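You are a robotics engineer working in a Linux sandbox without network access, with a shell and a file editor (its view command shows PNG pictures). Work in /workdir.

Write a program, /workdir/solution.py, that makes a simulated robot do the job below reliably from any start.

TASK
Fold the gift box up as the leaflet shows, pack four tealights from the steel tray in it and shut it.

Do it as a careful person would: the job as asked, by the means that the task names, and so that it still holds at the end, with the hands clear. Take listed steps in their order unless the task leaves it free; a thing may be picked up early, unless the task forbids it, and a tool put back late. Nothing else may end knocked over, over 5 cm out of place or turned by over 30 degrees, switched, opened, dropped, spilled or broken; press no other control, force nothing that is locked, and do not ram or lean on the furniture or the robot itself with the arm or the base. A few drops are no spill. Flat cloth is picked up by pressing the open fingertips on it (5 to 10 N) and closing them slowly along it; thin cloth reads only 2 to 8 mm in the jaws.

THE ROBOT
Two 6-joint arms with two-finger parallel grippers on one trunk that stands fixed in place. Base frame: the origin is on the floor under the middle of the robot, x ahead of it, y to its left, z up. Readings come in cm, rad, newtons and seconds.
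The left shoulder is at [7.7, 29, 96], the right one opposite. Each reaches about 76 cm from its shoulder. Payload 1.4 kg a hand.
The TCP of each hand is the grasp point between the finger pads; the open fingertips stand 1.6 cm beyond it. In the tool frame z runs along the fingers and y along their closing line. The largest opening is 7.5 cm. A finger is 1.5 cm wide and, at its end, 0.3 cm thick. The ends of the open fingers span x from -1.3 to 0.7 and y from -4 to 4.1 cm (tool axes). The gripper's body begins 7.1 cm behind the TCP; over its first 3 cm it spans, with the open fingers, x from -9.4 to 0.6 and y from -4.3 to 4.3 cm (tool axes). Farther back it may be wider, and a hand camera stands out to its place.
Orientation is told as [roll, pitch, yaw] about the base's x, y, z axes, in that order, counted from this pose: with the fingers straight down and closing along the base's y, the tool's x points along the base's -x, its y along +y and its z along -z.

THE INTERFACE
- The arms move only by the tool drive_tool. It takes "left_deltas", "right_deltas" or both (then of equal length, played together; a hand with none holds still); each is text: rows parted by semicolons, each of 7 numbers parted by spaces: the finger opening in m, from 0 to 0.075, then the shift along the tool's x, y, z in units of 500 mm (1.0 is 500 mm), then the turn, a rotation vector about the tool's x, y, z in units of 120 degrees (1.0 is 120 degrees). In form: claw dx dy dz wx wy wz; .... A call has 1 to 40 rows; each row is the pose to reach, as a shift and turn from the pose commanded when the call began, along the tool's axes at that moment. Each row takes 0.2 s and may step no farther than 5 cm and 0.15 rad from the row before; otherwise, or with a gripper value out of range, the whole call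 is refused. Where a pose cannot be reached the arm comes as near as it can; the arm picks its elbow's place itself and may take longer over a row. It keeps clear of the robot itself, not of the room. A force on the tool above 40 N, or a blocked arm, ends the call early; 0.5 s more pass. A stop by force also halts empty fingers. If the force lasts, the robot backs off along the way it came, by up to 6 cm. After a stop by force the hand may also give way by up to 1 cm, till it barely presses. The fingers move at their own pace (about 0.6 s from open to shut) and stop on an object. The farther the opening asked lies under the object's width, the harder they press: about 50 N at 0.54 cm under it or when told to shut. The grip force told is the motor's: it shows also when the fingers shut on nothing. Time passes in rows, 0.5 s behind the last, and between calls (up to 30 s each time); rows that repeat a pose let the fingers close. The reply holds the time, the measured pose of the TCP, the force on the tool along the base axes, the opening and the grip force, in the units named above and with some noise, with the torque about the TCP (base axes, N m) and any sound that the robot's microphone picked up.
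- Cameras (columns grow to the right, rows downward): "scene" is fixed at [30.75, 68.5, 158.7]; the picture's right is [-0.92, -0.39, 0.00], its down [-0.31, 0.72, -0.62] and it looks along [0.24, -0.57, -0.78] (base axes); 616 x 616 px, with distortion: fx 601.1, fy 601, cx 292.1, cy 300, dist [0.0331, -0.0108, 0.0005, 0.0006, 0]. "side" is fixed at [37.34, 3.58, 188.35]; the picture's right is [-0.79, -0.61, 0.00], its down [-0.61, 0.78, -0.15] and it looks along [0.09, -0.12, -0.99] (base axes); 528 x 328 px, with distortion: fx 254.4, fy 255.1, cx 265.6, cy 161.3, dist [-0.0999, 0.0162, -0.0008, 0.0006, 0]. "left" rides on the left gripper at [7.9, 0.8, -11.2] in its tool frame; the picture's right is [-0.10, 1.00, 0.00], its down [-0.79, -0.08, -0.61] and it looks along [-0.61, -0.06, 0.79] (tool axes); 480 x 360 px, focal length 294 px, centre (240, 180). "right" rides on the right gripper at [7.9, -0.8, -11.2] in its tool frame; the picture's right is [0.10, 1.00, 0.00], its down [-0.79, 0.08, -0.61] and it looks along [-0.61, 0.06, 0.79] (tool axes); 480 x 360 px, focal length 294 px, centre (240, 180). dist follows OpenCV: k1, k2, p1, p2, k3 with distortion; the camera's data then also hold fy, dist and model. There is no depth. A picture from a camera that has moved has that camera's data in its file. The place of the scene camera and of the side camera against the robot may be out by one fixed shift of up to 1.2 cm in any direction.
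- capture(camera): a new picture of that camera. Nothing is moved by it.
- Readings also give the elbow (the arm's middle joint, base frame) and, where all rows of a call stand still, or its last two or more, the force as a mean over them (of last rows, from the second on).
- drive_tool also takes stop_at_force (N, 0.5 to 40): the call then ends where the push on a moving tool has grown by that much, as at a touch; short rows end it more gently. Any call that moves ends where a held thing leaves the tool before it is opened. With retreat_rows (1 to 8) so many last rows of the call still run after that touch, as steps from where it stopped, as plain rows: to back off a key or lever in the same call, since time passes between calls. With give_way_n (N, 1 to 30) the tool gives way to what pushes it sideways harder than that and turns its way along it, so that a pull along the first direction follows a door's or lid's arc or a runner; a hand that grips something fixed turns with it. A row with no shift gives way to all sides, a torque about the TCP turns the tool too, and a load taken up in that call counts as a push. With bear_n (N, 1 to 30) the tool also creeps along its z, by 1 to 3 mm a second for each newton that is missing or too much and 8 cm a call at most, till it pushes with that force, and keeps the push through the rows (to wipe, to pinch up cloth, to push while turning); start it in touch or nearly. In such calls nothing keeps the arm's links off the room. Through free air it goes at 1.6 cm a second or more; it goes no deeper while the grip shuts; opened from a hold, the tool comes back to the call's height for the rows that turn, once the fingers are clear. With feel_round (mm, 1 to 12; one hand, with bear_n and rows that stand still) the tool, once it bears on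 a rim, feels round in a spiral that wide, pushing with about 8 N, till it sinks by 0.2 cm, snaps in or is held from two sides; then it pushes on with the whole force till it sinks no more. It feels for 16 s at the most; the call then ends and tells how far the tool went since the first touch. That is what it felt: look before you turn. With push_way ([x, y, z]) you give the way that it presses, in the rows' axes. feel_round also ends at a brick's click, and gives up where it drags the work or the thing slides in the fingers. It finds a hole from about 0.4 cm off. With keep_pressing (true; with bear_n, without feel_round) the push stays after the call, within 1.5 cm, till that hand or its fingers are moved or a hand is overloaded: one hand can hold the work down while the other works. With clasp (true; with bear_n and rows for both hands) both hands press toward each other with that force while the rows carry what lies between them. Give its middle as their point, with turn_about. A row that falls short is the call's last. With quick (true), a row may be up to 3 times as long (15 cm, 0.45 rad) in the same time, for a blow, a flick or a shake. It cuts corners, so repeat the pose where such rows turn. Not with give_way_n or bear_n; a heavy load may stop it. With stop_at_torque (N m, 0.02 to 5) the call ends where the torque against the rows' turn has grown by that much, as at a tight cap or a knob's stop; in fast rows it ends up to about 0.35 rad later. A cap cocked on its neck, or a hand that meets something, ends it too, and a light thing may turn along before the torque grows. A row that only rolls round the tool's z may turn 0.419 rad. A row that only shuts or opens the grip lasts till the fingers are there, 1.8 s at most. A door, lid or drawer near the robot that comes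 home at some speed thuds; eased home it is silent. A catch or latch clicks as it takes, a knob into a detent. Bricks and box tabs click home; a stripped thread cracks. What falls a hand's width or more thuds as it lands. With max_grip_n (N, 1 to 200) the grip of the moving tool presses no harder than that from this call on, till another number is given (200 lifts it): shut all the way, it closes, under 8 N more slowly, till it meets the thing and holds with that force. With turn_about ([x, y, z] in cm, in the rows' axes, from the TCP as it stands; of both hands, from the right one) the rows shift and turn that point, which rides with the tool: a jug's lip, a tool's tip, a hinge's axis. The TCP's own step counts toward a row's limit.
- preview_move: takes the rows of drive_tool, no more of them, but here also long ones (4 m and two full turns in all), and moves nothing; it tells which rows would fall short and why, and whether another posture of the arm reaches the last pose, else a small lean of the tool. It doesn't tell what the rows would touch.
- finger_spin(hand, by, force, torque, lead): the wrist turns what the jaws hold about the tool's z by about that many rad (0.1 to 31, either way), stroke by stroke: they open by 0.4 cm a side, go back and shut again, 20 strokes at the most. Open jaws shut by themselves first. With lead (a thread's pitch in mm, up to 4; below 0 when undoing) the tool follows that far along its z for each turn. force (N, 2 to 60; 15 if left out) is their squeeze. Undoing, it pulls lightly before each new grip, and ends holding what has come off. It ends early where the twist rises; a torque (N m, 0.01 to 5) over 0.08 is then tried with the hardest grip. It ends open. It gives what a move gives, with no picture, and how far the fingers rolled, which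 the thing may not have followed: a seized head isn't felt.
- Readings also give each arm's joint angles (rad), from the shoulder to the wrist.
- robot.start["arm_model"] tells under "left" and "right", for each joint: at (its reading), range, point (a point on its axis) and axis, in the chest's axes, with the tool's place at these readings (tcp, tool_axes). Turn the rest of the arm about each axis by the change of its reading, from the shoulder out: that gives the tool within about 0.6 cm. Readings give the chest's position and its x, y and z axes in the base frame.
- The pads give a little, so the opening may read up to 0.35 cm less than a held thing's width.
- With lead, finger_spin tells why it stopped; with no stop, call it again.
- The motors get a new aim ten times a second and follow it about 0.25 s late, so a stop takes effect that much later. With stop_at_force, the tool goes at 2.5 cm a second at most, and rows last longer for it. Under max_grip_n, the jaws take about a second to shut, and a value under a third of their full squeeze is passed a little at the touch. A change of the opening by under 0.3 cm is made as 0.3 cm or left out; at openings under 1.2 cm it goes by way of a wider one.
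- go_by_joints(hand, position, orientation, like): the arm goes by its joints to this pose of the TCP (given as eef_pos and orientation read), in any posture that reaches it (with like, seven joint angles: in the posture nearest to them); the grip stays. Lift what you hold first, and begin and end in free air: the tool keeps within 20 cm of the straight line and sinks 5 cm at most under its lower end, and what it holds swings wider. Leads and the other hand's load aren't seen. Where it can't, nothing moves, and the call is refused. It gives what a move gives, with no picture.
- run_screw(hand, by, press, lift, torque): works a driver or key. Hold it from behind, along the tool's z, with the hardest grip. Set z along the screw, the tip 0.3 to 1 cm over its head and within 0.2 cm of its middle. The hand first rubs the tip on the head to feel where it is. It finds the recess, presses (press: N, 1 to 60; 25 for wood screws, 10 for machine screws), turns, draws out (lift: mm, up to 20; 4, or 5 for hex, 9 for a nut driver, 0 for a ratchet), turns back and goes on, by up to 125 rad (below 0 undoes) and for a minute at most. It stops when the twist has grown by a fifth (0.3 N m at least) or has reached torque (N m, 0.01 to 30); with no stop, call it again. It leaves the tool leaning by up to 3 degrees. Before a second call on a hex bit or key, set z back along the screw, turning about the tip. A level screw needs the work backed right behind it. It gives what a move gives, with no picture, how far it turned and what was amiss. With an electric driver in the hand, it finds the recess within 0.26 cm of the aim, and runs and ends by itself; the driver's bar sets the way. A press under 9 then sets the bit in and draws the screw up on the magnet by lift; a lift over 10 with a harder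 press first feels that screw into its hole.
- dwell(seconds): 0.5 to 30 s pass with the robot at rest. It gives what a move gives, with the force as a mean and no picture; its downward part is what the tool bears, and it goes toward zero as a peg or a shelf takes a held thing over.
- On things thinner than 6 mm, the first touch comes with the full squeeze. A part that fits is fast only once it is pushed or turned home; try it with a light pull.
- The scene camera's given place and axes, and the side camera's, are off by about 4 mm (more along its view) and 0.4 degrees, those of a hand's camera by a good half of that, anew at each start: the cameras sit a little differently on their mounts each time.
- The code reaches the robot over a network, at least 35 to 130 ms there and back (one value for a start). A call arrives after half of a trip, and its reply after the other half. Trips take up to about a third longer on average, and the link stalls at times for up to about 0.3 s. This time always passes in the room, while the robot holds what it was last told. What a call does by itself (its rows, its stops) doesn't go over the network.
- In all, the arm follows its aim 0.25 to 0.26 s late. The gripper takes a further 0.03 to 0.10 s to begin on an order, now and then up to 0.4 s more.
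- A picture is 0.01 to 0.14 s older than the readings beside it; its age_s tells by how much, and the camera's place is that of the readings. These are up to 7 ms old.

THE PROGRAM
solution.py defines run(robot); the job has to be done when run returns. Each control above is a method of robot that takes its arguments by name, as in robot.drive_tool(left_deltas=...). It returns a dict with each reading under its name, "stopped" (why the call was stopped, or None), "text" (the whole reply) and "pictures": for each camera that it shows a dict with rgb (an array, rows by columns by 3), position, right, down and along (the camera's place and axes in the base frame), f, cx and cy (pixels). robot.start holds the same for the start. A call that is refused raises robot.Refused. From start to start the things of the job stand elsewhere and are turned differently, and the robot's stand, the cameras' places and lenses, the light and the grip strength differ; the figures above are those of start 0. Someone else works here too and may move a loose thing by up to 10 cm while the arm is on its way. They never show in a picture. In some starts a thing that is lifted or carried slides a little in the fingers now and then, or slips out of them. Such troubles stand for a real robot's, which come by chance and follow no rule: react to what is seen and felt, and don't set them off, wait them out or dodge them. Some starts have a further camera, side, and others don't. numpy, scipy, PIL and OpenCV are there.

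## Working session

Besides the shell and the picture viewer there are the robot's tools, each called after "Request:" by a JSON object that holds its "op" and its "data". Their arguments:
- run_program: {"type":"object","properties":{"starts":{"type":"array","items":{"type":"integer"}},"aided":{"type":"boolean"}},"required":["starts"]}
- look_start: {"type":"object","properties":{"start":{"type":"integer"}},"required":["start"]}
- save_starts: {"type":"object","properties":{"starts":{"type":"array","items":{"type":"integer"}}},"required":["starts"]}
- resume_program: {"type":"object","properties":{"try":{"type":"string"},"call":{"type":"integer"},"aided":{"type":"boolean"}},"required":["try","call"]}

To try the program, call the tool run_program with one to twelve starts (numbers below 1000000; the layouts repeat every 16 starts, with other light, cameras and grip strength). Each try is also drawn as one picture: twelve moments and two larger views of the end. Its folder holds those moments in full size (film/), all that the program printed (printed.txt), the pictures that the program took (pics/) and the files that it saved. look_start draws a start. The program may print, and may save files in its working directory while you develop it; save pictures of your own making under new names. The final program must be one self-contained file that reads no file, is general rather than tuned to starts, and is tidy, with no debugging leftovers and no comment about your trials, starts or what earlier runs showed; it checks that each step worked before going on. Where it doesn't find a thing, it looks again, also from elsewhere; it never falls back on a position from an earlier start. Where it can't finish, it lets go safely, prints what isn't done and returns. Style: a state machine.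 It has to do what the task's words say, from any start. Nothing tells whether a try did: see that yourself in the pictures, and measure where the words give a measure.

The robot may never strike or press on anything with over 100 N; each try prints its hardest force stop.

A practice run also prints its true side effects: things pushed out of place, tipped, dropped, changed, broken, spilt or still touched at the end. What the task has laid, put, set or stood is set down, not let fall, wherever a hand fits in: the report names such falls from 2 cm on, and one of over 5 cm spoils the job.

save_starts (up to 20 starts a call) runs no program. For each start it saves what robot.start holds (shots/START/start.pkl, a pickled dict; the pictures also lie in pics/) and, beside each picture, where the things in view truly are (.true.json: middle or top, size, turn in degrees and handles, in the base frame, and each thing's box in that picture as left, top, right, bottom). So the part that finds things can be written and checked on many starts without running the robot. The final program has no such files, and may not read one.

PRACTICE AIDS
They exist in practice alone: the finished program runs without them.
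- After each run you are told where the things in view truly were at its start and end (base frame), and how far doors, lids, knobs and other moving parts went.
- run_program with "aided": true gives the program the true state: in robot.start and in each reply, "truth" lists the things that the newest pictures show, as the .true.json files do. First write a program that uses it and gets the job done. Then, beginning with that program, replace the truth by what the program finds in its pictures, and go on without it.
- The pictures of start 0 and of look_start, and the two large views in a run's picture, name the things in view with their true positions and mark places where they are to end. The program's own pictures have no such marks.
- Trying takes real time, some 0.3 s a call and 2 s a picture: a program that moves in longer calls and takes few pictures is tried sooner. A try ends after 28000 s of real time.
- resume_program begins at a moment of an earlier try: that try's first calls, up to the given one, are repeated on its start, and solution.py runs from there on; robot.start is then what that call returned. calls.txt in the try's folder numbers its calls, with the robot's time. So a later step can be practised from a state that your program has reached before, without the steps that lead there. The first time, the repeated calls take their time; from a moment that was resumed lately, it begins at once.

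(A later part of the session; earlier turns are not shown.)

```bash
cd /workdir; ls; wc -l src/*.py dev.py ex.py; cat src/a_geometry.py src/b_box.py
```

```text
__pycache__
an1.py
an2.py
an3.py
an4.py
an5.py
an6.py
cam.py
dev.py
ex.py
lib.py
mont.py
outline.py
pics
runs
shots
solution.py
src
start0
t1.py
t2.py
tab.py
v
vis.py
  154 src/a_geometry.py
  100 src/b_box.py
  149 src/c_pictures.py
  186 src/d_belief.py
  209 src/e_arms.py
   73 dev.py
  440 ex.py
 1311 total
import re

import cv2
import numpy as np
from scipy import ndimage
from scipy.spatial.transform import Rotation

# ---------------------------------------------------------------- geometry
# Lengths are in cm, forces in N; angles are in degrees unless they are joint angles.

HANDS = ("left", "right")
FINGERS_DOWN = np.diag([-1.0, 1.0, -1.0])


class Failed(Exception):
    """A step that cannot be finished."""


def rotation(vector):
    return cv2.Rodrigues(np.asarray(vector, float))[0]


def rotation_vector(matrix):
    return Rotation.from_matrix(matrix).as_rotvec()


def rx(degrees):
    return rotation([np.radians(degrees), 0, 0])


def ry(degrees):
    return rotation([0, np.radians(degrees), 0])


def rz(degrees):
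    return rotation([0, 0, np.radians(degrees)])


def sin(degrees):
    return np.sin(np.radians(degrees))


def cos(degrees):
    return np.cos(np.radians(degrees))


def wrap(degrees):
    return (degrees + 180) % 360 - 180


def pose(turn=None, place=(0, 0, 0)):
    m = np.eye(4)
    if turn is not None:
        m[:3, :3] = turn
    m[:3, 3] = place
    return m


def inverse(m):
    return pose(m[:3, :3].T, -m[:3, :3].T @ m[:3, 3])


def apply(m, points):
    return np.asarray(points, float) @ m[:3, :3].T + m[:3, 3]


def turn_about(vector, point):
    r = rotation(vector)
    return pose(r, point - r @ point)


def between(a, b, share):
    turn = rotation(share * rotation_vector(a[:3, :3].T @ b[:3, :3]))
    return pose(a[:3, :3] @ turn, a[:3, 3] + share * (b[:3, 3] - a[:3, 3]))


def apart(a, b):
    """Distance and angle (rad) between two poses."""
    return (np.linalg.norm(b[:3, 3] - a[:3, 3]),
            np.linalg.norm(rotation_vector(a[:3, :3].T @ b[:3, :3])))


def twists_at(axes, point):
    """Unit shifts along three axes (columns) and unit turns about them, through a point."""
    return np.block([[axes.T, np.zeros((3, 3))], [np.cross(point, axes.T), axes.T]])


def attitude(yaw, pitch=0.0, roll=0.0):
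    """Tool axes. The fingers' sloping backs face `yaw`, the camera sits opposite;
    a positive pitch leans the hand toward `yaw`, a positive roll toward `yaw` - 90."""
    return rz(yaw) @ ry(pitch) @ rx(roll) @ FINGERS_DOWN


# ---------------------------------------------------------------- arm kinematics

JOINTS = [0, 1, 3, 4, 5, 6]
TIP = pose(place=(0, 0, 1.6))  # the fingertips, seen from the TCP


class Chain:
    """Kinematics of one arm, up to the point between its fingertips."""

    def __init__(self, model, chest):
        self.zero = np.array(model["at"])[JOINTS]
        self.limits = np.array(model["range"])[JOINTS]
        self.points = apply(chest, np.array(model["point"])[JOINTS])
        axes = np.array(model["axis"])[JOINTS] @ chest[:3, :3].T
        self.axes = axes / np.linalg.norm(axes, axis=1)[:, None]
        tool = Rotation.from_matrix(np.array(model["tool_axes"]).T).as_matrix()
        self.home = chest @ pose(tool, model["tcp"]) @ TIP

    def forward(self, q):
        """The tip's pose, and a point on each joint's axis with that axis."""
        m, points, axes = np.eye(4), np.empty((6, 3)), np.empty((6, 3))
        for i in range(6):
            points[i] = m[:3, :3] @ self.points[i] + m[:3, 3]
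            axes[i] = m[:3, :3] @ self.axes[i]
            m = m @ turn_about(self.axes[i] * (q[i] - self.zero[i]), self.points[i])
        return m @ self.home, points, axes

    def tip(self, q):
        return self.forward(q)[0]

    def jacobian(self, q):
        m, points, axes = self.forward(q)
        return np.vstack([np.cross(axes, m[:3, 3] - points).T, axes.T])

    def guess(self, goal):
        offset = goal[:3, 3] - self.points[0]
        bearing = np.arctan2(offset[1], offset[0])
        fin = np.arctan2(-goal[1, 0], -goal[0, 0])
        roll = np.radians(wrap(np.degrees(fin - bearing)))
        return np.array([bearing, 0.7, 1.5, 0.9, 1.57, np.clip(roll, -2, 2)]) * [
            np.sign(self.axes[0][2]), 1, 1, 1, 1, -np.sign(self.axes[0][2])]

    def solve(self, goal, q, low, high):
        """Joint angles for a tip pose; at a joint's limit the place counts before the attitude."""
        weight = np.array([1, 1, 1, 4, 4, 4.0])
        q = np.clip(q, low, high)
        for _ in range(40):
            m, points, axes = self.forward(q)
            turn = cv2.Rodrigues(goal[:3, :3] @ m[:3, :3].T)[0].ravel()
            error = np.r_[goal[:3, 3] - m[:3, 3], turn] * weight
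            jac = np.vstack([np.cross(axes, m[:3, 3] - points).T, axes.T]) * weight[:, None]
            for _ in range(2):
                step = np.linalg.solve(jac.T @ jac + 0.05 * np.eye(6), jac.T @ error)
                held = ((q <= low) & (step < 0)) | ((q >= high) & (step > 0))
                if not held.any():
                    break
                jac[:, held] = 0
            if np.abs(step).max() < 2e-4:
                break
            q = np.clip(q + step * min(1, 0.3 / np.abs(step).max()), low, high)
        return q


# ---------------------------------------------------------------- the box's cut
# Box frame: origin under the middle of the floor, y toward the lid, z up.
# Panels of the +x side end in "+", their mirror images in "-".

CARD = 0.26
HALF_WIDTH, HALF_LENGTH, WALL = 8.15, 8.65, 4.77
EAR_CREASE, LID_CREASE, FLAP_CREASE, WING_CREASE = 8.32, 13.42, 29.72, 7.65


class Panel:
    """A convex piece of card, hinged on its parent; the outline lies in the flat blank."""

    def __init__(self, parent, pivot, axis, outline):
        self.parent = parent
        self.pivot = np.array([*pivot, CARD / 2])
        self.axis = np.array([*axis, 0.0])
        self.outline = np.array(outline, float)
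        sides = np.roll(self.outline, -1, 0) - self.outline
        outward = np.c_[sides[:, 1], -sides[:, 0], np.zeros(len(sides))]
        self.normals = np.vstack([outward, [0, 0, 1], [0, 0, -1]])
        self.levels = np.r_[(outward[:, :2] * self.outline).sum(1), CARD, 0]
        samples, tangents = [], []
        for corner, side in zip(self.outline, sides):
            length = np.linalg.norm(side)
            count = max(1, int(length / 0.55))
            samples += [[*(corner + side * (i + 0.5) / count), 0] for i in range(count)]
            tangents += [[*(side / length), 0]] * count
        self.samples, self.tangents = np.array(samples), np.array(tangents)


def cut_blank():
    def mirror(outline):
        return [(-x, y) for x, y in outline][::-1]

    def whole(half):
        return half + mirror(half)

    panels = {
        "floor": Panel(None, (0, 0), (1, 0), whole([(8.15, -8.65), (8.15, 8.65)])),
        "front": Panel("floor", (0, -8.65), (-1, 0), whole([(8.2, -13.42), (8.2, -8.65)])),
        "rim": Panel("front", (0, -13.42), (-1, 0), whole([(7.9, -14.1), (8.1, -13.42)])),
        "inner": Panel("rim", (0, -14.1), (-1, 0), whole([(7.55, -18.78), (7.85, -14.1)])),
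        "back": Panel("floor", (0, 8.65), (1, 0), whole([(8.15, 8.65), (8.15, 13.42)])),
        "lid": Panel("back", (0, 13.42), (1, 0), whole([(7.65, 13.42), (7.65, 29.72)])),
        "flap": Panel("lid", (0, 29.72), (1, 0), whole([(7.1, 29.72), (6.0, 33.55)])),
    }
    for s, tag in ((1, "+"), (-1, "-")):
        sided = list if s > 0 else mirror
        panels["side" + tag] = Panel("floor", (8.15 * s, 0), (0, -s), sided(
            [(8.15, -8.32), (12.9, -8.32), (12.9, 8.32), (8.15, 8.32)]))
        panels["front ear" + tag] = Panel("side" + tag, (0, -8.32), (-1, 0), sided(
            [(8.4, -14.3), (11.65, -14.3), (12.7, -12.3), (12.7, -8.32), (8.4, -8.32)]))
        panels["back ear" + tag] = Panel("side" + tag, (0, 8.32), (1, 0), sided(
            [(8.45, 8.32), (12.72, 8.32), (12.72, 11.9), (11.66, 13.78), (8.45, 13.78)]))
        panels["wing" + tag] = Panel("lid", (7.65 * s, 0), (0, -s), sided(
            [(7.65, 13.9), (8.95, 14.5), (10.0, 15.6), (10.85, 16.8), (11.66, 18.3),
             (11.66, 27.4), (7.65, 28.8)]))
    return panels


PANELS = cut_blank()
NAMES = list(PANELS)
HINGES = NAMES[1:]


def hangs_on(name, hinge):
    while name is not None and name != hinge:
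        name = PANELS[name].parent
    return name is not None


MOVES_WITH = np.array([[hangs_on(name, hinge) for hinge in HINGES] for name in NAMES], float)


def panel_poses(box, angles):
    poses = {}
    for name, panel in PANELS.items():
        if panel.parent is None:
            poses[name] = box
        else:
            fold = turn_about(panel.axis * np.radians(angles.get(name, 0.0)), panel.pivot)
            poses[name] = poses[panel.parent] @ fold
    return poses


def first_hits(poses, origin, directions):
    """For each ray the index of the first panel that it meets (or -1), and how far off."""
    depth, index = np.full(len(directions), 1e9), np.full(len(directions), -1)
    for i, (name, panel) in enumerate(PANELS.items()):
        local = inverse(poses[name])
        rate = directions @ local[:3, :3].T @ panel.normals.T
        rate[np.abs(rate) < 1e-9] = 1e-9
        crossing = (panel.levels - panel.normals @ apply(local, origin)) / rate
        enters = np.where(rate < 0, crossing, 0).max(1)
        leaves = np.where(rate > 0, crossing, 1e9).min(1)
        nearer = (enters < leaves) & (enters < depth)
        depth[nearer], index[nearer] = enters[nearer], i
    return index, depth
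```

```bash
cd /workdir; cat src/c_pictures.py src/d_belief.py
```

```text
# ---------------------------------------------------------------- pictures

class View:
    """A picture with its lens, and the arm readings that go with it."""

    def __init__(self, name, picture, joints, gaps):
        self.name, self.joints, self.gaps = name, joints, gaps
        self.rgb = picture["rgb"]
        axes = np.c_[picture["right"], picture["down"], picture["along"]]
        self.told = pose(Rotation.from_matrix(axes).as_matrix(), picture["position"])
        self.focal = np.array([picture["f"], picture.get("fy", picture["f"])])
        self.centre = np.array([picture["cx"], picture["cy"]]) - 0.5
        self.dist = picture.get("dist")
        light = np.log(cv2.GaussianBlur(self.rgb.astype(np.float32), (0, 0), 0.7) + 8)
        # Red over blue, red over green and brightness, all as logarithms.
        self.tones = np.dstack([light[..., 0] - light[..., 2], light[..., 0] - light[..., 1],
                                light.mean(-1)])
        self.card = self.card_tone()

    def card_tone(self):
        tones = self.tones.reshape(-1, 3)[::7]
        warm, red, bright = tones.T
        brown = (warm > 0.25) & (warm < 0.85) & (red > 0.08) & (red < 0.33) & (bright > 4.3)
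        if brown.sum() < 30:
            return np.array([0.48, 0.18, 5.0])
        tone = np.array([np.percentile(warm[brown], 70, method="nearest"), 0, 0])
        for _ in range(3):
            tone = np.median(tones[brown & (np.abs(warm - tone[0]) < 0.09)], 0)
        return tone

    def is_card(self, tones):
        warm, red, bright = np.moveaxis(tones - self.card, -1, 0)
        return (warm > -0.15) & (warm < 0.35) & (np.abs(red - 0.02) < 0.11) & (bright > -1.3)

    def distortion(self, xy):
        k1, k2, p1, p2, k3 = self.dist
        x, y = xy[..., 0], xy[..., 1]
        r = np.minimum(x * x + y * y, 3.0)
        gain = k1 * r + k2 * r ** 2 + k3 * r ** 3
        return np.stack([x * gain + 2 * p1 * x * y + p2 * (r + 2 * x * x),
                         y * gain + p1 * (r + 2 * y * y) + 2 * p2 * x * y], -1)

    def project(self, camera, points):
        local = apply(inverse(camera), points)
        xy = local[..., :2] / np.maximum(local[..., 2:], 1e-3)
        if self.dist is not None:
            xy = xy + self.distortion(xy)
        return np.where(local[..., 2:] > 1, xy * self.focal + self.centre, -1e4)

    def rays(self, camera, pixels):
        seen = xy = (np.asarray(pixels, float) - self.centre) / self.focal
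        if self.dist is not None:
            for _ in range(8):
                xy = seen - self.distortion(xy)
        return xy @ camera[:3, :2].T + camera[:3, 2]

    def inside(self, pixels, margin=4):
        size = np.array(self.rgb.shape[1::-1])
        return ((pixels > margin) & (pixels < size - 1 - margin)).all(-1)

    def sample(self, pixels):
        pixels = pixels.astype(np.float32)
        return cv2.remap(self.tones, pixels[..., 0], pixels[..., 1], cv2.INTER_LINEAR,
                         borderMode=cv2.BORDER_REPLICATE)

    def card_edges(self, camera, poses):
        """The card's edges that should show: points, pixels, outward normals in the picture,
        panel indices, and whether more card lies behind them."""
        parts = [(apply(poses[name], panel.samples), panel.tangents @ poses[name][:3, :3].T,
                  np.tile(poses[name][:3, 2], (len(panel.samples), 1)),
                  np.full(len(panel.samples), i)) for i, (name, panel) in enumerate(PANELS.items())]
        points, tangents, faces, index = (np.concatenate(part) for part in zip(*parts))
        sight = points - camera[:3, 3]
        from_above = (sight * faces).sum(1) < 0
        from_outside = (sight * np.cross(tangents, faces)).sum(1) < 0
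        points = points + faces * CARD * (from_above != from_outside)[:, None]
        pixels = self.project(camera, points)
        keep = self.inside(pixels)
        points, tangents, index, pixels, from_above = (
            a[keep] for a in (points, tangents, index, pixels, from_above))
        along = self.project(camera, points + 0.05 * tangents) - pixels
        along /= np.linalg.norm(along, axis=1)[:, None] + 1e-9
        normals = np.c_[-along[:, 1], along[:, 0]] * np.where(from_above, 1, -1)[:, None]
        probes = np.vstack([pixels + step * normals for step in (-1.0, 2.5, 5.0)])
        hit, depth = (a.reshape(3, -1)
                      for a in first_hits(poses, camera[:3, 3], self.rays(camera, probes)))
        free = (hit[1] < 0) & (hit[2] < 0)
        backed = (hit[1] >= 0) & (hit[2] >= 0) & (depth[1] > depth[0] + 2.0)
        keep = (hit[0] == index) & (free | backed)
        return points[keep], pixels[keep], normals[keep], index[keep], backed[keep]

    def find_edges(self, pixels, normals, backed, reach):
        """How far along its normal each edge is found, and whether it is found."""
        steps = np.arange(-reach - 3, reach + 3.01, 0.5)
        lines = pixels[:, None] + steps[:, None] * normals[:, None]
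        along = np.c_[-normals[:, 1], normals[:, 0]][:, None]
        tones = sum(self.sample(lines + k * along) for k in (-1.5, 0, 1.5)) / 3
        near = (tones[:, :-12] + tones[:, 2:-10]) / 2
        far = (tones[:, 12:] + tones[:, 10:-2]) / 2
        change = tones[:, 8:-4] - tones[:, 4:-8]
        steps = steps[6:-6]
        onto_table = (self.is_card(near) & (near[..., 0] - far[..., 0] > 0.1)
                      & (far[..., 2] > self.card[2] - 0.7))
        onto_card = self.is_card(near) & self.is_card(far)
        score = np.where(backed[:, None], onto_card * np.abs(change[..., 2]) * 1.4,
                         onto_table * (change[..., 2] - 0.8 * change[..., 0]))
        best = np.argmax(score * (1 - 0.4 * (steps / reach) ** 2), 1)
        peak = np.clip(best, 1, len(steps) - 2)
        a, b, c = (score[np.arange(len(pixels)), peak + k] for k in (-1, 0, 1))
        fine = np.clip(0.5 * (c - a) / np.maximum(2 * b - a - c, 1e-6), -0.5, 0.5)
        return steps[peak] + 0.5 * fine, (best == peak) & (b > 0.1)

    def on_level(self, camera, pixels, height):
        """Where the pixels' rays meet a level plane."""
        rays = self.rays(camera, pixels)
        return camera[:3, 3] + rays * (height - camera[2, 3]) / np.minimum(rays[..., 2:], -0.05)

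    def find_tealights(self, camera, height):
        """The middles of pale discs of wax in pink rings, the wax lying at that height."""
        warm, red, _ = np.moveaxis(self.tones, -1, 0)
        pink = (red > 0.4) & (red > warm + 0.03)
        labels, count = ndimage.label(ndimage.binary_fill_holes(pink) & ~pink)
        middles = []
        for i, window in enumerate(ndimage.find_objects(labels)):
            rows, columns = np.nonzero(labels[window] == i + 1)
            if len(rows) < 6:
                continue
            pixels = np.c_[columns + window[1].start, rows + window[0].start]
            points = self.on_level(camera, pixels, height)
            radii = 2 * np.sqrt(np.maximum(np.linalg.eigvalsh(np.cov(points[:, :2].T)), 0))
            if radii[0] > 0.65 * radii[1] and 0.8 < radii.mean() < 2.0:
                middles.append(points.mean(0))
        return middles

    def find_fingertip(self, expected):
        """The end of a dark finger that enters the picture from below, or None."""
        left, top = np.round(expected).astype(int) - 16
        bright = self.tones[top:top + 40, left:left + 33, 2]
        dark, ground = np.percentile(bright[-6:], 20), np.median(bright[:8])
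        if ground - dark < 0.7 or bright[:5].min() < ground - 0.35:
            return None
        labels, _ = ndimage.label(np.exp(bright) < (np.exp(dark) + np.exp(ground)) / 2)
        rows, columns = np.nonzero(labels == np.bincount(labels[-1][labels[-1] > 0]).argmax())
        end = columns[rows <= rows.min() + 3]
        if np.ptp(end) > 13:
            return None
        return np.array([left + end.mean(), top + rows.min() - 0.5])


# ---------------------------------------------------------------- belief

class Belief:
    """An iterated Kalman filter over the box's place, its creases, the table's height,
    and the errors of the joint readings and of the cameras' mounts."""

    PLACE, TABLE, ANGLES, JITTER = slice(0, 3), 3, slice(4, 18), slice(18, 24)
    OFFSETS = {"left": slice(24, 30), "right": slice(30, 36)}
    MOUNTS = {"left": slice(36, 42), "right": slice(42, 48),
              "scene": slice(48, 54), "side": slice(54, 60)}
    JITTER_SPREAD = [0.1] * 3 + [0.004] * 3

    def __init__(self, chains):
        self.chains = chains
        self.x = np.zeros(60)
        spread = np.zeros(60)
        spread[self.PLACE], spread[self.TABLE] = [2, 2, 0.05], 2.0
        spread[self.ANGLES], spread[self.JITTER] = 0.002, self.JITTER_SPREAD
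        for hand in HANDS:
            spread[self.OFFSETS[hand]] = np.radians([1.0, 2.0, 2.5, 3.5, 2.0, 2.5])
            spread[self.MOUNTS[hand]] = [0.2, 0.2, 0.3] + [0.005] * 3
        for name in ("scene", "side"):
            spread[self.MOUNTS[name]] = [0.8, 0.8, 1.0] + [0.007] * 3
        self.cov = np.diag(spread ** 2)

    # -- what is believed

    @property
    def table(self):
        return self.x[self.TABLE]

    @property
    def box(self):
        return pose(rotation([0, 0, self.x[2]]), [self.x[0], self.x[1], self.table])

    @property
    def angles(self):
        return dict(zip(HINGES, np.degrees(self.x[self.ANGLES])))

    def poses(self):
        return panel_poses(self.box, self.angles)

    def doubt(self, hinge):
        i = self.ANGLES.start + HINGES.index(hinge)
        return np.degrees(np.sqrt(self.cov[i, i]))

    def offsets(self, hand):
        return self.x[self.OFFSETS[hand]]

    def camera(self, view):
        """The camera's pose, and how each unknown would move it."""
        twists = np.zeros((len(self.x), 6))
        mount, jitter = self.x[self.MOUNTS[view.name]], self.x[self.JITTER]
        camera = view.told @ pose(rotation(mount[3:]), mount[:3])
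        if view.name in HANDS:
            chain, q = self.chains[view.name], view.joints[view.name]
            tip, points, axes = chain.forward(q + self.offsets(view.name))
            camera = tip @ pose(rotation(jitter[3:]), jitter[:3]) @ inverse(chain.tip(q)) @ camera
            twists[self.OFFSETS[view.name]] = np.c_[np.cross(points, axes), axes]
            twists[self.JITTER] = twists_at(tip[:3, :3], tip[:3, 3])
        twists[self.MOUNTS[view.name]] = twists_at(camera[:3, :3], camera[:3, 3])
        return camera, twists

    # -- what is expected after a deed

    def reset(self, index, value, spread):
        self.x[index] = value
        self.cov[index, :] = self.cov[:, index] = 0
        index = np.arange(len(self.x))[index]
        self.cov[index, index] = np.square(spread)

    def expect_angle(self, hinge, degrees, spread):
        self.reset(self.ANGLES.start + HINGES.index(hinge), np.radians(degrees), np.radians(spread))

    def expect_shift(self, spread, degrees, box=None):
        if box is not None:
            self.x[self.PLACE] = box[0, 3], box[1, 3], np.arctan2(box[1, 0], box[0, 0])
        self.cov[:3, :3] += np.diag([spread, spread, np.radians(degrees)]) ** 2

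    # -- what is measured

    def measure(self, jacobian, residual, noise):
        jacobian = np.atleast_2d(jacobian)
        total = jacobian @ self.cov @ jacobian.T + noise ** 2 * np.eye(len(jacobian))
        gain = np.linalg.solve(total, jacobian @ self.cov).T
        self.x += gain @ np.atleast_1d(residual)
        self.cov -= gain @ jacobian @ self.cov
        self.cov = (self.cov + self.cov.T) / 2

    def see_fingertips(self, view):
        """The hand's own fingertips show how its camera sits."""
        half = view.gaps[view.name] / 2
        for y in ([0.0] if half < 0.05 else [-half - 0.17, half + 0.17] if half > 2 else []):
            tip = self.chains[view.name].tip(view.joints[view.name])
            corner = apply(tip, [0.62, y, -0.1])
            mount = self.x[self.MOUNTS[view.name]]

            def pixel(m):
                return view.project(view.told @ pose(rotation(m[3:]), m[:3]), corner)

            found = view.find_fingertip(pixel(mount))
            if found is not None:
                jacobian = np.zeros((2, len(self.x)))
                jacobian[:, self.MOUNTS[view.name]] = np.transpose(
                    [(pixel(mount + 1e-3 * e) - pixel(mount)) / 1e-3 for e in np.eye(6)])
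                self.measure(jacobian, found - pixel(mount), 1.5)

    def hidden(self, view, camera, points):
        """Which points lie behind an arm, or behind the viewing hand's own fingers."""
        hidden = np.zeros(len(points), bool)
        sight = points - camera[:3, 3]
        for hand in HANDS:
            if hand == view.name:
                continue
            centres, radii = arm_spheres(self.chains[hand], view.joints[hand] + self.offsets(hand))
            centres = centres - camera[:3, 3]
            share = np.clip(sight @ centres.T / (sight ** 2).sum(1)[:, None], 0, 1)
            miss = np.linalg.norm(sight[:, None] * share[..., None] - centres, axis=2)
            hidden |= (miss < radii).any(1)
        return hidden

    def edge_rows(self, view):
        """The edges that should show, with how each unknown would move them in the picture."""
        camera, camera_twists = self.camera(view)
        poses = self.poses()
        edges = view.card_edges(camera, poses)
        clear = ~self.hidden(view, camera, edges[0])
        points, pixels, normals, index, backed = (a[clear] for a in edges)
        slope = np.stack([((view.project(camera, points + 0.01 * e) - pixels) * normals).sum(1)
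                          for e in np.eye(3)], 1) / 0.01
        lever = np.c_[slope, np.cross(points, slope)]
        jacobian = -lever @ camera_twists.T
        jacobian[:, :4] = lever @ twists_at(np.eye(3), self.box[:3, 3])[[0, 1, 5, 2]].T
        axes = np.array([poses[h][:3, :3] @ PANELS[h].axis for h in HINGES])
        pivots = np.array([apply(poses[h], PANELS[h].pivot) for h in HINGES])
        jacobian[:, self.ANGLES] = lever @ np.c_[np.cross(pivots, axes), axes].T * MOVES_WITH[index]
        noise = np.hypot(1.0, 0.15 * np.linalg.norm(slope, axis=1)) * np.where(backed, 1.5, 1)
        return pixels, normals, index, backed, jacobian, noise

    def see(self, view):
        """Fit the card's edges in a picture. Returns, per panel, the edge points that agree
        with the fit and those that should show."""
        if view.name in HANDS:
            self.see_fingertips(view)
        self.reset(self.JITTER, 0, self.JITTER_SPREAD)
        prior, information, cov = self.x.copy(), np.linalg.inv(self.cov), self.cov
        for widest in (45, 32, 22, 15, 10, 7, 5, 3, 3):
            pixels, normals, index, backed, jacobian, noise = self.edge_rows(view)
            if len(pixels) < 6:
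                self.x = prior
                return np.zeros(len(NAMES)), np.zeros(len(NAMES))
            doubt = np.sqrt(((jacobian @ self.cov) * jacobian).sum(1))
            reach = int(np.clip(3 * np.percentile(doubt, 90), 3, widest))
            offsets, found = view.find_edges(pixels, normals, backed, reach)
            found &= np.abs(offsets) < 3 * doubt + 3
            width = np.minimum(3 * doubt + 3, reach)
            step = np.zeros(len(prior))
            for share in (1, 0.6, 0.4, 0.3):
                miss = offsets - jacobian @ step
                weight = (found / (1 + (miss / (share * width)) ** 2) ** 2
                          / np.maximum(noise, width / 3) ** 2)
                cov = np.linalg.inv(information + jacobian.T @ (jacobian * weight[:, None]))
                step = cov @ (jacobian.T @ (weight * offsets) - information @ (self.x - prior))
            self.x += step
        self.cov = (cov + cov.T) / 2
        agree = found & (np.abs(offsets - jacobian @ step) < 1.5)
        return (np.bincount(index[agree], minlength=len(NAMES)),
                np.bincount(index, minlength=len(NAMES)))


# Spheres that cover the hand: x, y, z from the fingertips, and a radius.
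HAND_SPHERES = np.array([
    (-0.5, 0, -1, 1.3), (-1.5, 0, -3.5, 2.5), (-2, 0, -7, 3.5), (-6.5, 0, -7, 3.5),
    (-2, 3, -9, 3), (-2, -3, -9, 3), (-7, 3, -9, 3), (-7, -3, -9, 3),
    (-4.4, 0, -13, 3.5), (-4.4, 0, -17, 3.8), (2, 0, -12.8, 1.2), (5, 0, -12.8, 1.2),
    (7.9, 0, -12.8, 2.2)])


def arm_spheres(chain, q):
    tip, points, _ = chain.forward(q)
    links = [a + (b - a) * share for a, b in zip(points[1:4], points[2:5])
             for share in np.linspace(0, 1, 6)]
    return (np.vstack([apply(tip, HAND_SPHERES[:, :3]), links]),
            np.r_[HAND_SPHERES[:, 3], np.full(len(links), 4.5)])
```

```bash
cd /workdir; cat src/e_arms.py dev.py
```

```text
# ---------------------------------------------------------------- moving the arms

STIFFNESS = np.array([80, 80, 80, 12, 10, 10.0])  # of the joints, N m per rad
DEAD_BAND = np.array([0.006, 0.024, 0.016, 0.026, 0.019, 0.016])  # from their friction, rad


class Stop:
    """A place on a hand's way: the tip's pose, the opening, and the force to push with
    at a point that lies `aside` along the fingers' closing line."""

    def __init__(self, tip, gap=None, force=(0, 0, 0), speed=2.5, aside=0.0):
        self.tip, self.gap, self.speed = tip, gap, speed
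        self.force = np.r_[force, np.cross(aside * tip[:3, 1], force)]


class Arm:
    """Turns ways of the true fingertips into commands that allow for the joints' offsets,
    friction and softness."""

    def __init__(self, hand, chain, belief, reply):
        self.hand, self.chain, self.belief = hand, chain, belief
        self.read(reply)
        self.restart()

    def restart(self):
        self.command = self.chain.tip(self.joints)
        self.aim, self.lead = self.joints.copy(), np.zeros(6)
        self.gap, self.force, self.extra = self.opening, np.zeros(6), np.zeros(6)

    def read(self, reply):
        self.joints = np.array(reply[self.hand + "_joint angles"])[JOINTS]
        self.opening = reply[self.hand + "_finger_gap"]
        self.squeeze = reply[self.hand + "_grip_force"]

    @property
    def tip(self):
        return self.chain.tip(self.joints + self.belief.offsets(self.hand))

    @property
    def aimed_tip(self):
        return self.chain.tip(self.aim + self.belief.offsets(self.hand))

    def solve(self, tip, near=None):
        """The joint readings at which the true fingertips stand at a pose."""
        offsets = self.belief.offsets(self.hand)
        low, high = self.chain.limits.T + offsets + [[0.06], [-0.06]]
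        low[2], high[3] = 0.7 + offsets[2], 1.42 + offsets[3]
        start = self.chain.guess(tip) if near is None else near + offsets
        return self.chain.solve(tip, start, low, high) - offsets

    def shortfall(self, tip):
        return apart(tip, self.chain.tip(self.solve(tip) + self.belief.offsets(self.hand)))

    def steps(self, stops):
        """Joint aims, openings and forces, one for each row."""
        tip, q, gap, force, steps = self.aimed_tip, self.aim, self.gap, self.force, []
        for stop in stops:
            end_gap = gap if stop.gap is None else stop.gap
            distance, angle = apart(tip, stop.tip)
            count = int(np.ceil(max(distance / stop.speed, angle / min(0.13, 0.1 * stop.speed),
                                    abs(end_gap - gap) / 2.5,
                                    np.linalg.norm(stop.force[:3] - force[:3]) / 4, 0.1) - 0.05))
            for i in range(1, count + 1):
                share = i / count
                q = self.solve(between(tip, stop.tip, share), q)
                steps.append((q, gap + share * (end_gap - gap), force + share * (stop.force - force)))
            tip, gap, force = stop.tip, end_gap, stop.force
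        return steps

    def command_for(self, q, lead, force):
        torque = self.chain.jacobian(q).T @ (force + self.extra) / 100
        low, high = self.chain.limits.T + [[0.005], [-0.005]]
        return self.chain.tip(np.clip(q + lead + torque / STIFFNESS, low, high))

    def commands(self, steps):
        """Lead each joint by its dead band in the way that it goes."""
        rows = []
        for q, gap, force in steps:
            rate = np.clip((q - self.aim) / 0.003, -1, 1)
            self.lead = rate * DEAD_BAND + (1 - np.abs(rate)) * self.lead * 0.7
            self.aim, self.gap, self.force = q, gap, force
            rows.append((self.command_for(q, self.lead, force), gap))
        return rows

    def text_for(self, rows):
        """The rows (tip pose, opening) as drive_tool takes them."""
        origin, lines = TIP @ inverse(self.command), []
        for self.command, gap in rows:
            delta = origin @ self.command @ inverse(TIP)
            numbers = np.r_[np.clip(gap, 0, 7.5) / 100, delta[:3, 3] / 50,
                            rotation_vector(delta[:3, :3]) / np.radians(120)]
            lines.append(" ".join(f"{n:.6f}" for n in numbers))
        return "; ".join(lines)

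    def insist(self, limit, gain=0.8):
        """Push harder from now on, by what would take up the tip's lag."""
        jacobian = self.chain.jacobian(self.joints)[:3]
        softness = jacobian / STIFFNESS @ jacobian.T / 100
        extra = self.extra[:3] + gain * np.linalg.solve(softness, (self.aimed_tip - self.tip)[:3, 3])
        self.extra[:3] = extra * min(1, limit / np.linalg.norm(extra))

    def correction(self):
        """A row that takes up what the joints still lack of their aims."""
        lack = self.aim - self.joints
        onward = np.sign(lack) * np.maximum(np.sign(lack) * self.lead + np.abs(lack), DEAD_BAND)
        self.lead = np.where(np.abs(lack) > 0.003, np.clip(onward, -2 * DEAD_BAND, 2 * DEAD_BAND),
                             0.5 * self.lead)
        return [(self.command_for(self.aim, self.lead, self.force), self.gap)]


class Stopped(Exception):
    """A move that the robot cut short."""


class Body:
    """The robot: both arms and the cameras."""

    def __init__(self, robot):
        self.robot = robot
        start = robot.start
        chest = pose(np.array(start["chest axes"]).T, start["chest position"])
        chains = {hand: Chain(start["arm_model"][hand], chest) for hand in HANDS}
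        self.belief = Belief(chains)
        self.arms = {hand: Arm(hand, chains[hand], self.belief, start) for hand in HANDS}
        self.fixed_cameras = [name for name in start["pictures"] if name not in HANDS]
        self.heard = ""

    def call(self, control, **arguments):
        reply = getattr(self.robot, control)(**arguments)
        if "left_joint angles" in reply:
            for arm in self.arms.values():
                arm.read(reply)
        self.heard += "".join(line for line in reply["text"].split("\n") if "sound" in line)
        return reply

    def view(self, name):
        picture = self.call("capture", camera=name)["pictures"][name]
        return View(name, picture, {hand: arm.joints for hand, arm in self.arms.items()},
                    {hand: arm.opening for hand, arm in self.arms.items()})

    def wait(self, seconds):
        self.call("dwell", seconds=seconds)

    def play(self, rows, through=True, **options):
        """Send rows (tip pose, opening) for one hand or both, split where they step too far."""
        length = max(len(r) for r in rows.values())
        rows = {hand: r + r[-1:] * (length - len(r)) for hand, r in rows.items()}
        last = {hand: self.arms[hand].command for hand in rows}
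        fine = {hand: [] for hand in rows}
        to_tcp = inverse(TIP)
        for i in range(length):
            spans = [apart(last[hand] @ to_tcp, rows[hand][i][0] @ to_tcp) for hand in rows]
            parts = int(max(max(d / 4.7, a / 0.147) for d, a in spans)) + 1
            for hand in rows:
                tip, gap = rows[hand][i]
                fine[hand] += [(between(last[hand], tip, (k + 1) / parts), gap) for k in range(parts)]
                last[hand] = tip
        done, count = 0, len(next(iter(fine.values())))
        while done < count:
            reply = self.call("drive_tool", **options, **{
                hand + "_deltas": self.arms[hand].text_for(fine[hand][done:done + 40])
                for hand in fine})
            stop = reply["stopped"] or ("out of reach" if "short by" in reply["text"] else "")
            if through and "held thing left" in stop:
                done += int(re.search(r"row (\d+)", stop)[1])
                for hand in fine:
                    self.arms[hand].command = self.arms[hand].chain.tip(self.arms[hand].joints)
                    fine[hand] = fine[hand][min(done, count - 1):]
                return self.play(fine, through, **options)
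            if stop:
                for hand in fine:
                    self.arms[hand].restart()
                raise Stopped(stop)
            done += 40

    def move(self, hand, *stops, **options):
        self.move_both({hand: stops}, **options)

    def move_both(self, ways, **options):
        self.play({hand: self.arms[hand].commands(self.arms[hand].steps(stops))
                   for hand, stops in ways.items()}, **options)

    def grip(self, hand, gap, force=200):
        """Move the fingers alone, and wait until they are there."""
        arm = self.arms[hand]
        arm.gap = gap
        self.play({hand: [(arm.command, gap)]}, max_grip_n=force)

    def settle(self, hand, tolerance=0.2, tries=3):
        """Bring a hand that is in free air to where it was sent."""
        arm = self.arms[hand]
        for _ in range(tries):
            if apart(arm.tip, arm.aimed_tip)[0] < tolerance:
                break
            self.play({hand: arm.correction()})

    def swing(self, hand, tip):
        """Go by the joints; this also makes the robot's own aim known again."""
        arm = self.arms[hand]
        q = arm.solve(tip)
        command = arm.chain.tip(q)
        tcp = command @ inverse(TIP)
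        self.call("go_by_joints", hand=hand, position=tcp[:3, 3].tolist(),
                  orientation=Rotation.from_matrix(tcp[:3, :3] @ FINGERS_DOWN).as_euler("xyz").tolist(),
                  like=np.insert(q, 2, 0).tolist())
        arm.command, arm.aim = command, q
        arm.lead, arm.force, arm.extra = np.zeros((3, 6))
"""Development helpers (not part of the solution)."""
import glob, pickle, os, sys
SRC=''.join(open(f).read() for f in sorted(glob.glob('/workdir/src/*.py')))
exec(compile(SRC,'/workdir/v/all.py','exec'),globals())
open('/workdir/v/all.py','w').write(SRC)
np.set_printoptions(linewidth=220,suppress=True,precision=2)
TRUE={'front wall':'front','wall top':'rim','inner wall':'inner','back wall':'back','lid':'lid','lid flap':'flap','right side':'side+','left side':'side-','right front ear':'front ear+','left front ear':'front ear-','right back ear':'back ear+','left back ear':'back ear-','right lid wing':'wing+','left lid wing':'wing-'}
def short(n): return n.replace('front ear','fe').replace('back ear','be').replace('side','s').replace('wing','w')
class Spy:
    """Wraps the robot: counts calls, keeps the truth."""
    def __init__(s,robot,n=0):
        s.only=(); s.r=robot; s.start=robot.start; s.Refused=robot.Refused; s.n=n; s.truth={}; s.lights=[]; s.last=robot.start; s.note(robot.start)
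    def note(s,r):
        if 't' in r: s.last=r
        for t in r.get('truth') or []: s.truth[t['name']]=dict(t,n=s.n)
        if r.get('truth'): s.lights=[t for t in r['truth'] if t['name']=='tealight']
        txt=[l for l in r.get('text','').split('\n') if l.strip() and not l.startswith(('t:','left_','right_','chest','truth')) and 'so far' not in l and 'picture' not in l and 'joints allow' not in l and l.strip()!='taken']
        if txt or r.get('stopped'): print('   [%d] !!'%s.n,[t[:150] for t in txt] or r.get('stopped'))
    def __getattr__(s,k):
        def f(**a):
            s.n+=1; r=getattr(s.r,k)(**a); s.note(r); return r
        return f
    def angles(s): return ' '.join('%s=%.0f%s'%(short(TRUE[n[9:]]),t['now'],'' if t['n']==s.n else '?') for n,t in sorted(s.truth.items()) if 'now' in t and abs(t['now'])>1.5 and (not s.only or short(TRUE[n[9:]]) in s.only))
    def box(s):
        b=s.truth.get('gift box'); return '' if not b else '%.1f %.1f %.0f'%(*b['centre'][:2],b['yaw'])+(' tilt %s'%b['tilt'] if b['tilt'] else '')
def draw(belief,view,k=1):
    im=cv2.resize(view.rgb[:,:,::-1],None,fx=k,fy=k,interpolation=cv2.INTER_CUBIC).copy()
    pix,nor,idx,backed,_,_=belief.edge_rows(view)
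    if len(pix):
        off,ok=view.find_edges(pix,nor,backed,3); ok&=np.abs(off)<1.5
        for a,c,o in zip(pix,backed,ok): cv2.circle(im,tuple(((a+.5)*k*8).astype(int)-4),9,((255,0,0) if c else (0,160,0)) if o else (0,0,255),-1,cv2.LINE_AA,3)
    return im
def say(body,hand,tag=''):
    a=body.arms[hand]; I=inverse(body.belief.box); p=(I@a.tip)[:3,3]; d=(I@a.aimed_tip)[:3,3]; spy=body.robot
    r=np.degrees(I[:3,:3]@rotation_vector(a.tip[:3,:3]@a.aimed_tip[:3,:3].T))
    f=lambda v:','.join('%.1f'%x for x in v)
    print('[%d] %s %s tip %s err %s g%.1f N%.0f | %s | %s'%(spy.n,tag,hand[0],f(p),f(p-d),a.opening,a.squeeze,spy.angles(),spy.box()))
def look(body,name,tag='',k=1):
    v=body.view(name); b=body.belief; ag,sh=b.see(v)
    cv2.imwrite('fit_%03d_%s.png'%(body.robot.n,name),draw(b,v,k))
    print('[%d] look %s %s %d/%d box %s %.1f table %.2f | %s'%(body.robot.n,name,tag,ag.sum(),sh.sum(),b.x[:2],np.degrees(b.x[2]),b.table,' '.join('%s=%.0f~%.0f'%(short(h),a,b.doubt(h)) for h,a in b.angles.items() if abs(a)>2)))
    return v
def save(obj,body,name):
    r=body.robot; body.robot=None
    pickle.dump((obj,body,r.n,r.truth),open(name+'.pkl','wb')); body.robot=r; print('CHECKPOINT',name,'call',r.n)
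def restore(path,robot):
    obj,body,n,truth=pickle.load(open(path,'rb')); body.robot=Spy(robot,n); body.robot.truth={**truth,**body.robot.truth}
    for a in body.arms.values(): a.__dict__.setdefault('extra',np.zeros(6))
    return obj,body
START=int(os.getcwd().split('start')[-1]) if 'start' in os.getcwd() else -1
if START>=0: sys.stdout=open('log.txt','w',buffering=1)
def rebase(b,robot,n):
    """Continue with an older belief from a later moment."""
    b.robot.n=n
    for h,a in b.arms.items():
        a.read(robot.start); a.gap=a.opening
        if a.tip[2,3]>b.belief.table+2: b.swing(h,a.tip)
NAME={v:'gift box '+k for k,v in TRUE.items()}
def crease_frame(be,name,along):
    """x: inward, z: up, origin on the table under the crease."""
    p=PANELS[name]; out=np.cross([0,0,1],p.axis)
    m=pose(np.c_[-out,np.cross([0,0,1],-out),[0,0,1]],[*p.pivot[:2],0])
    m[:3,3]+=np.abs(p.axis)*along
    return be.poses()[p.parent]@m
def best_yaw(arm,C,x=0,tilts=(0,35)):
    best=[]
    for yaw in (90,-90):
        cost=0
        for t in tilts:
            T=C@pose(ry(t)@attitude(yaw,0),[x,0,1]); q=arm.solve(T); d,an=arm.shortfall(T)
            cost+=d+10*an+0.3*abs(q[5])
        best.append((cost,yaw))
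    return min(best)[1]
```

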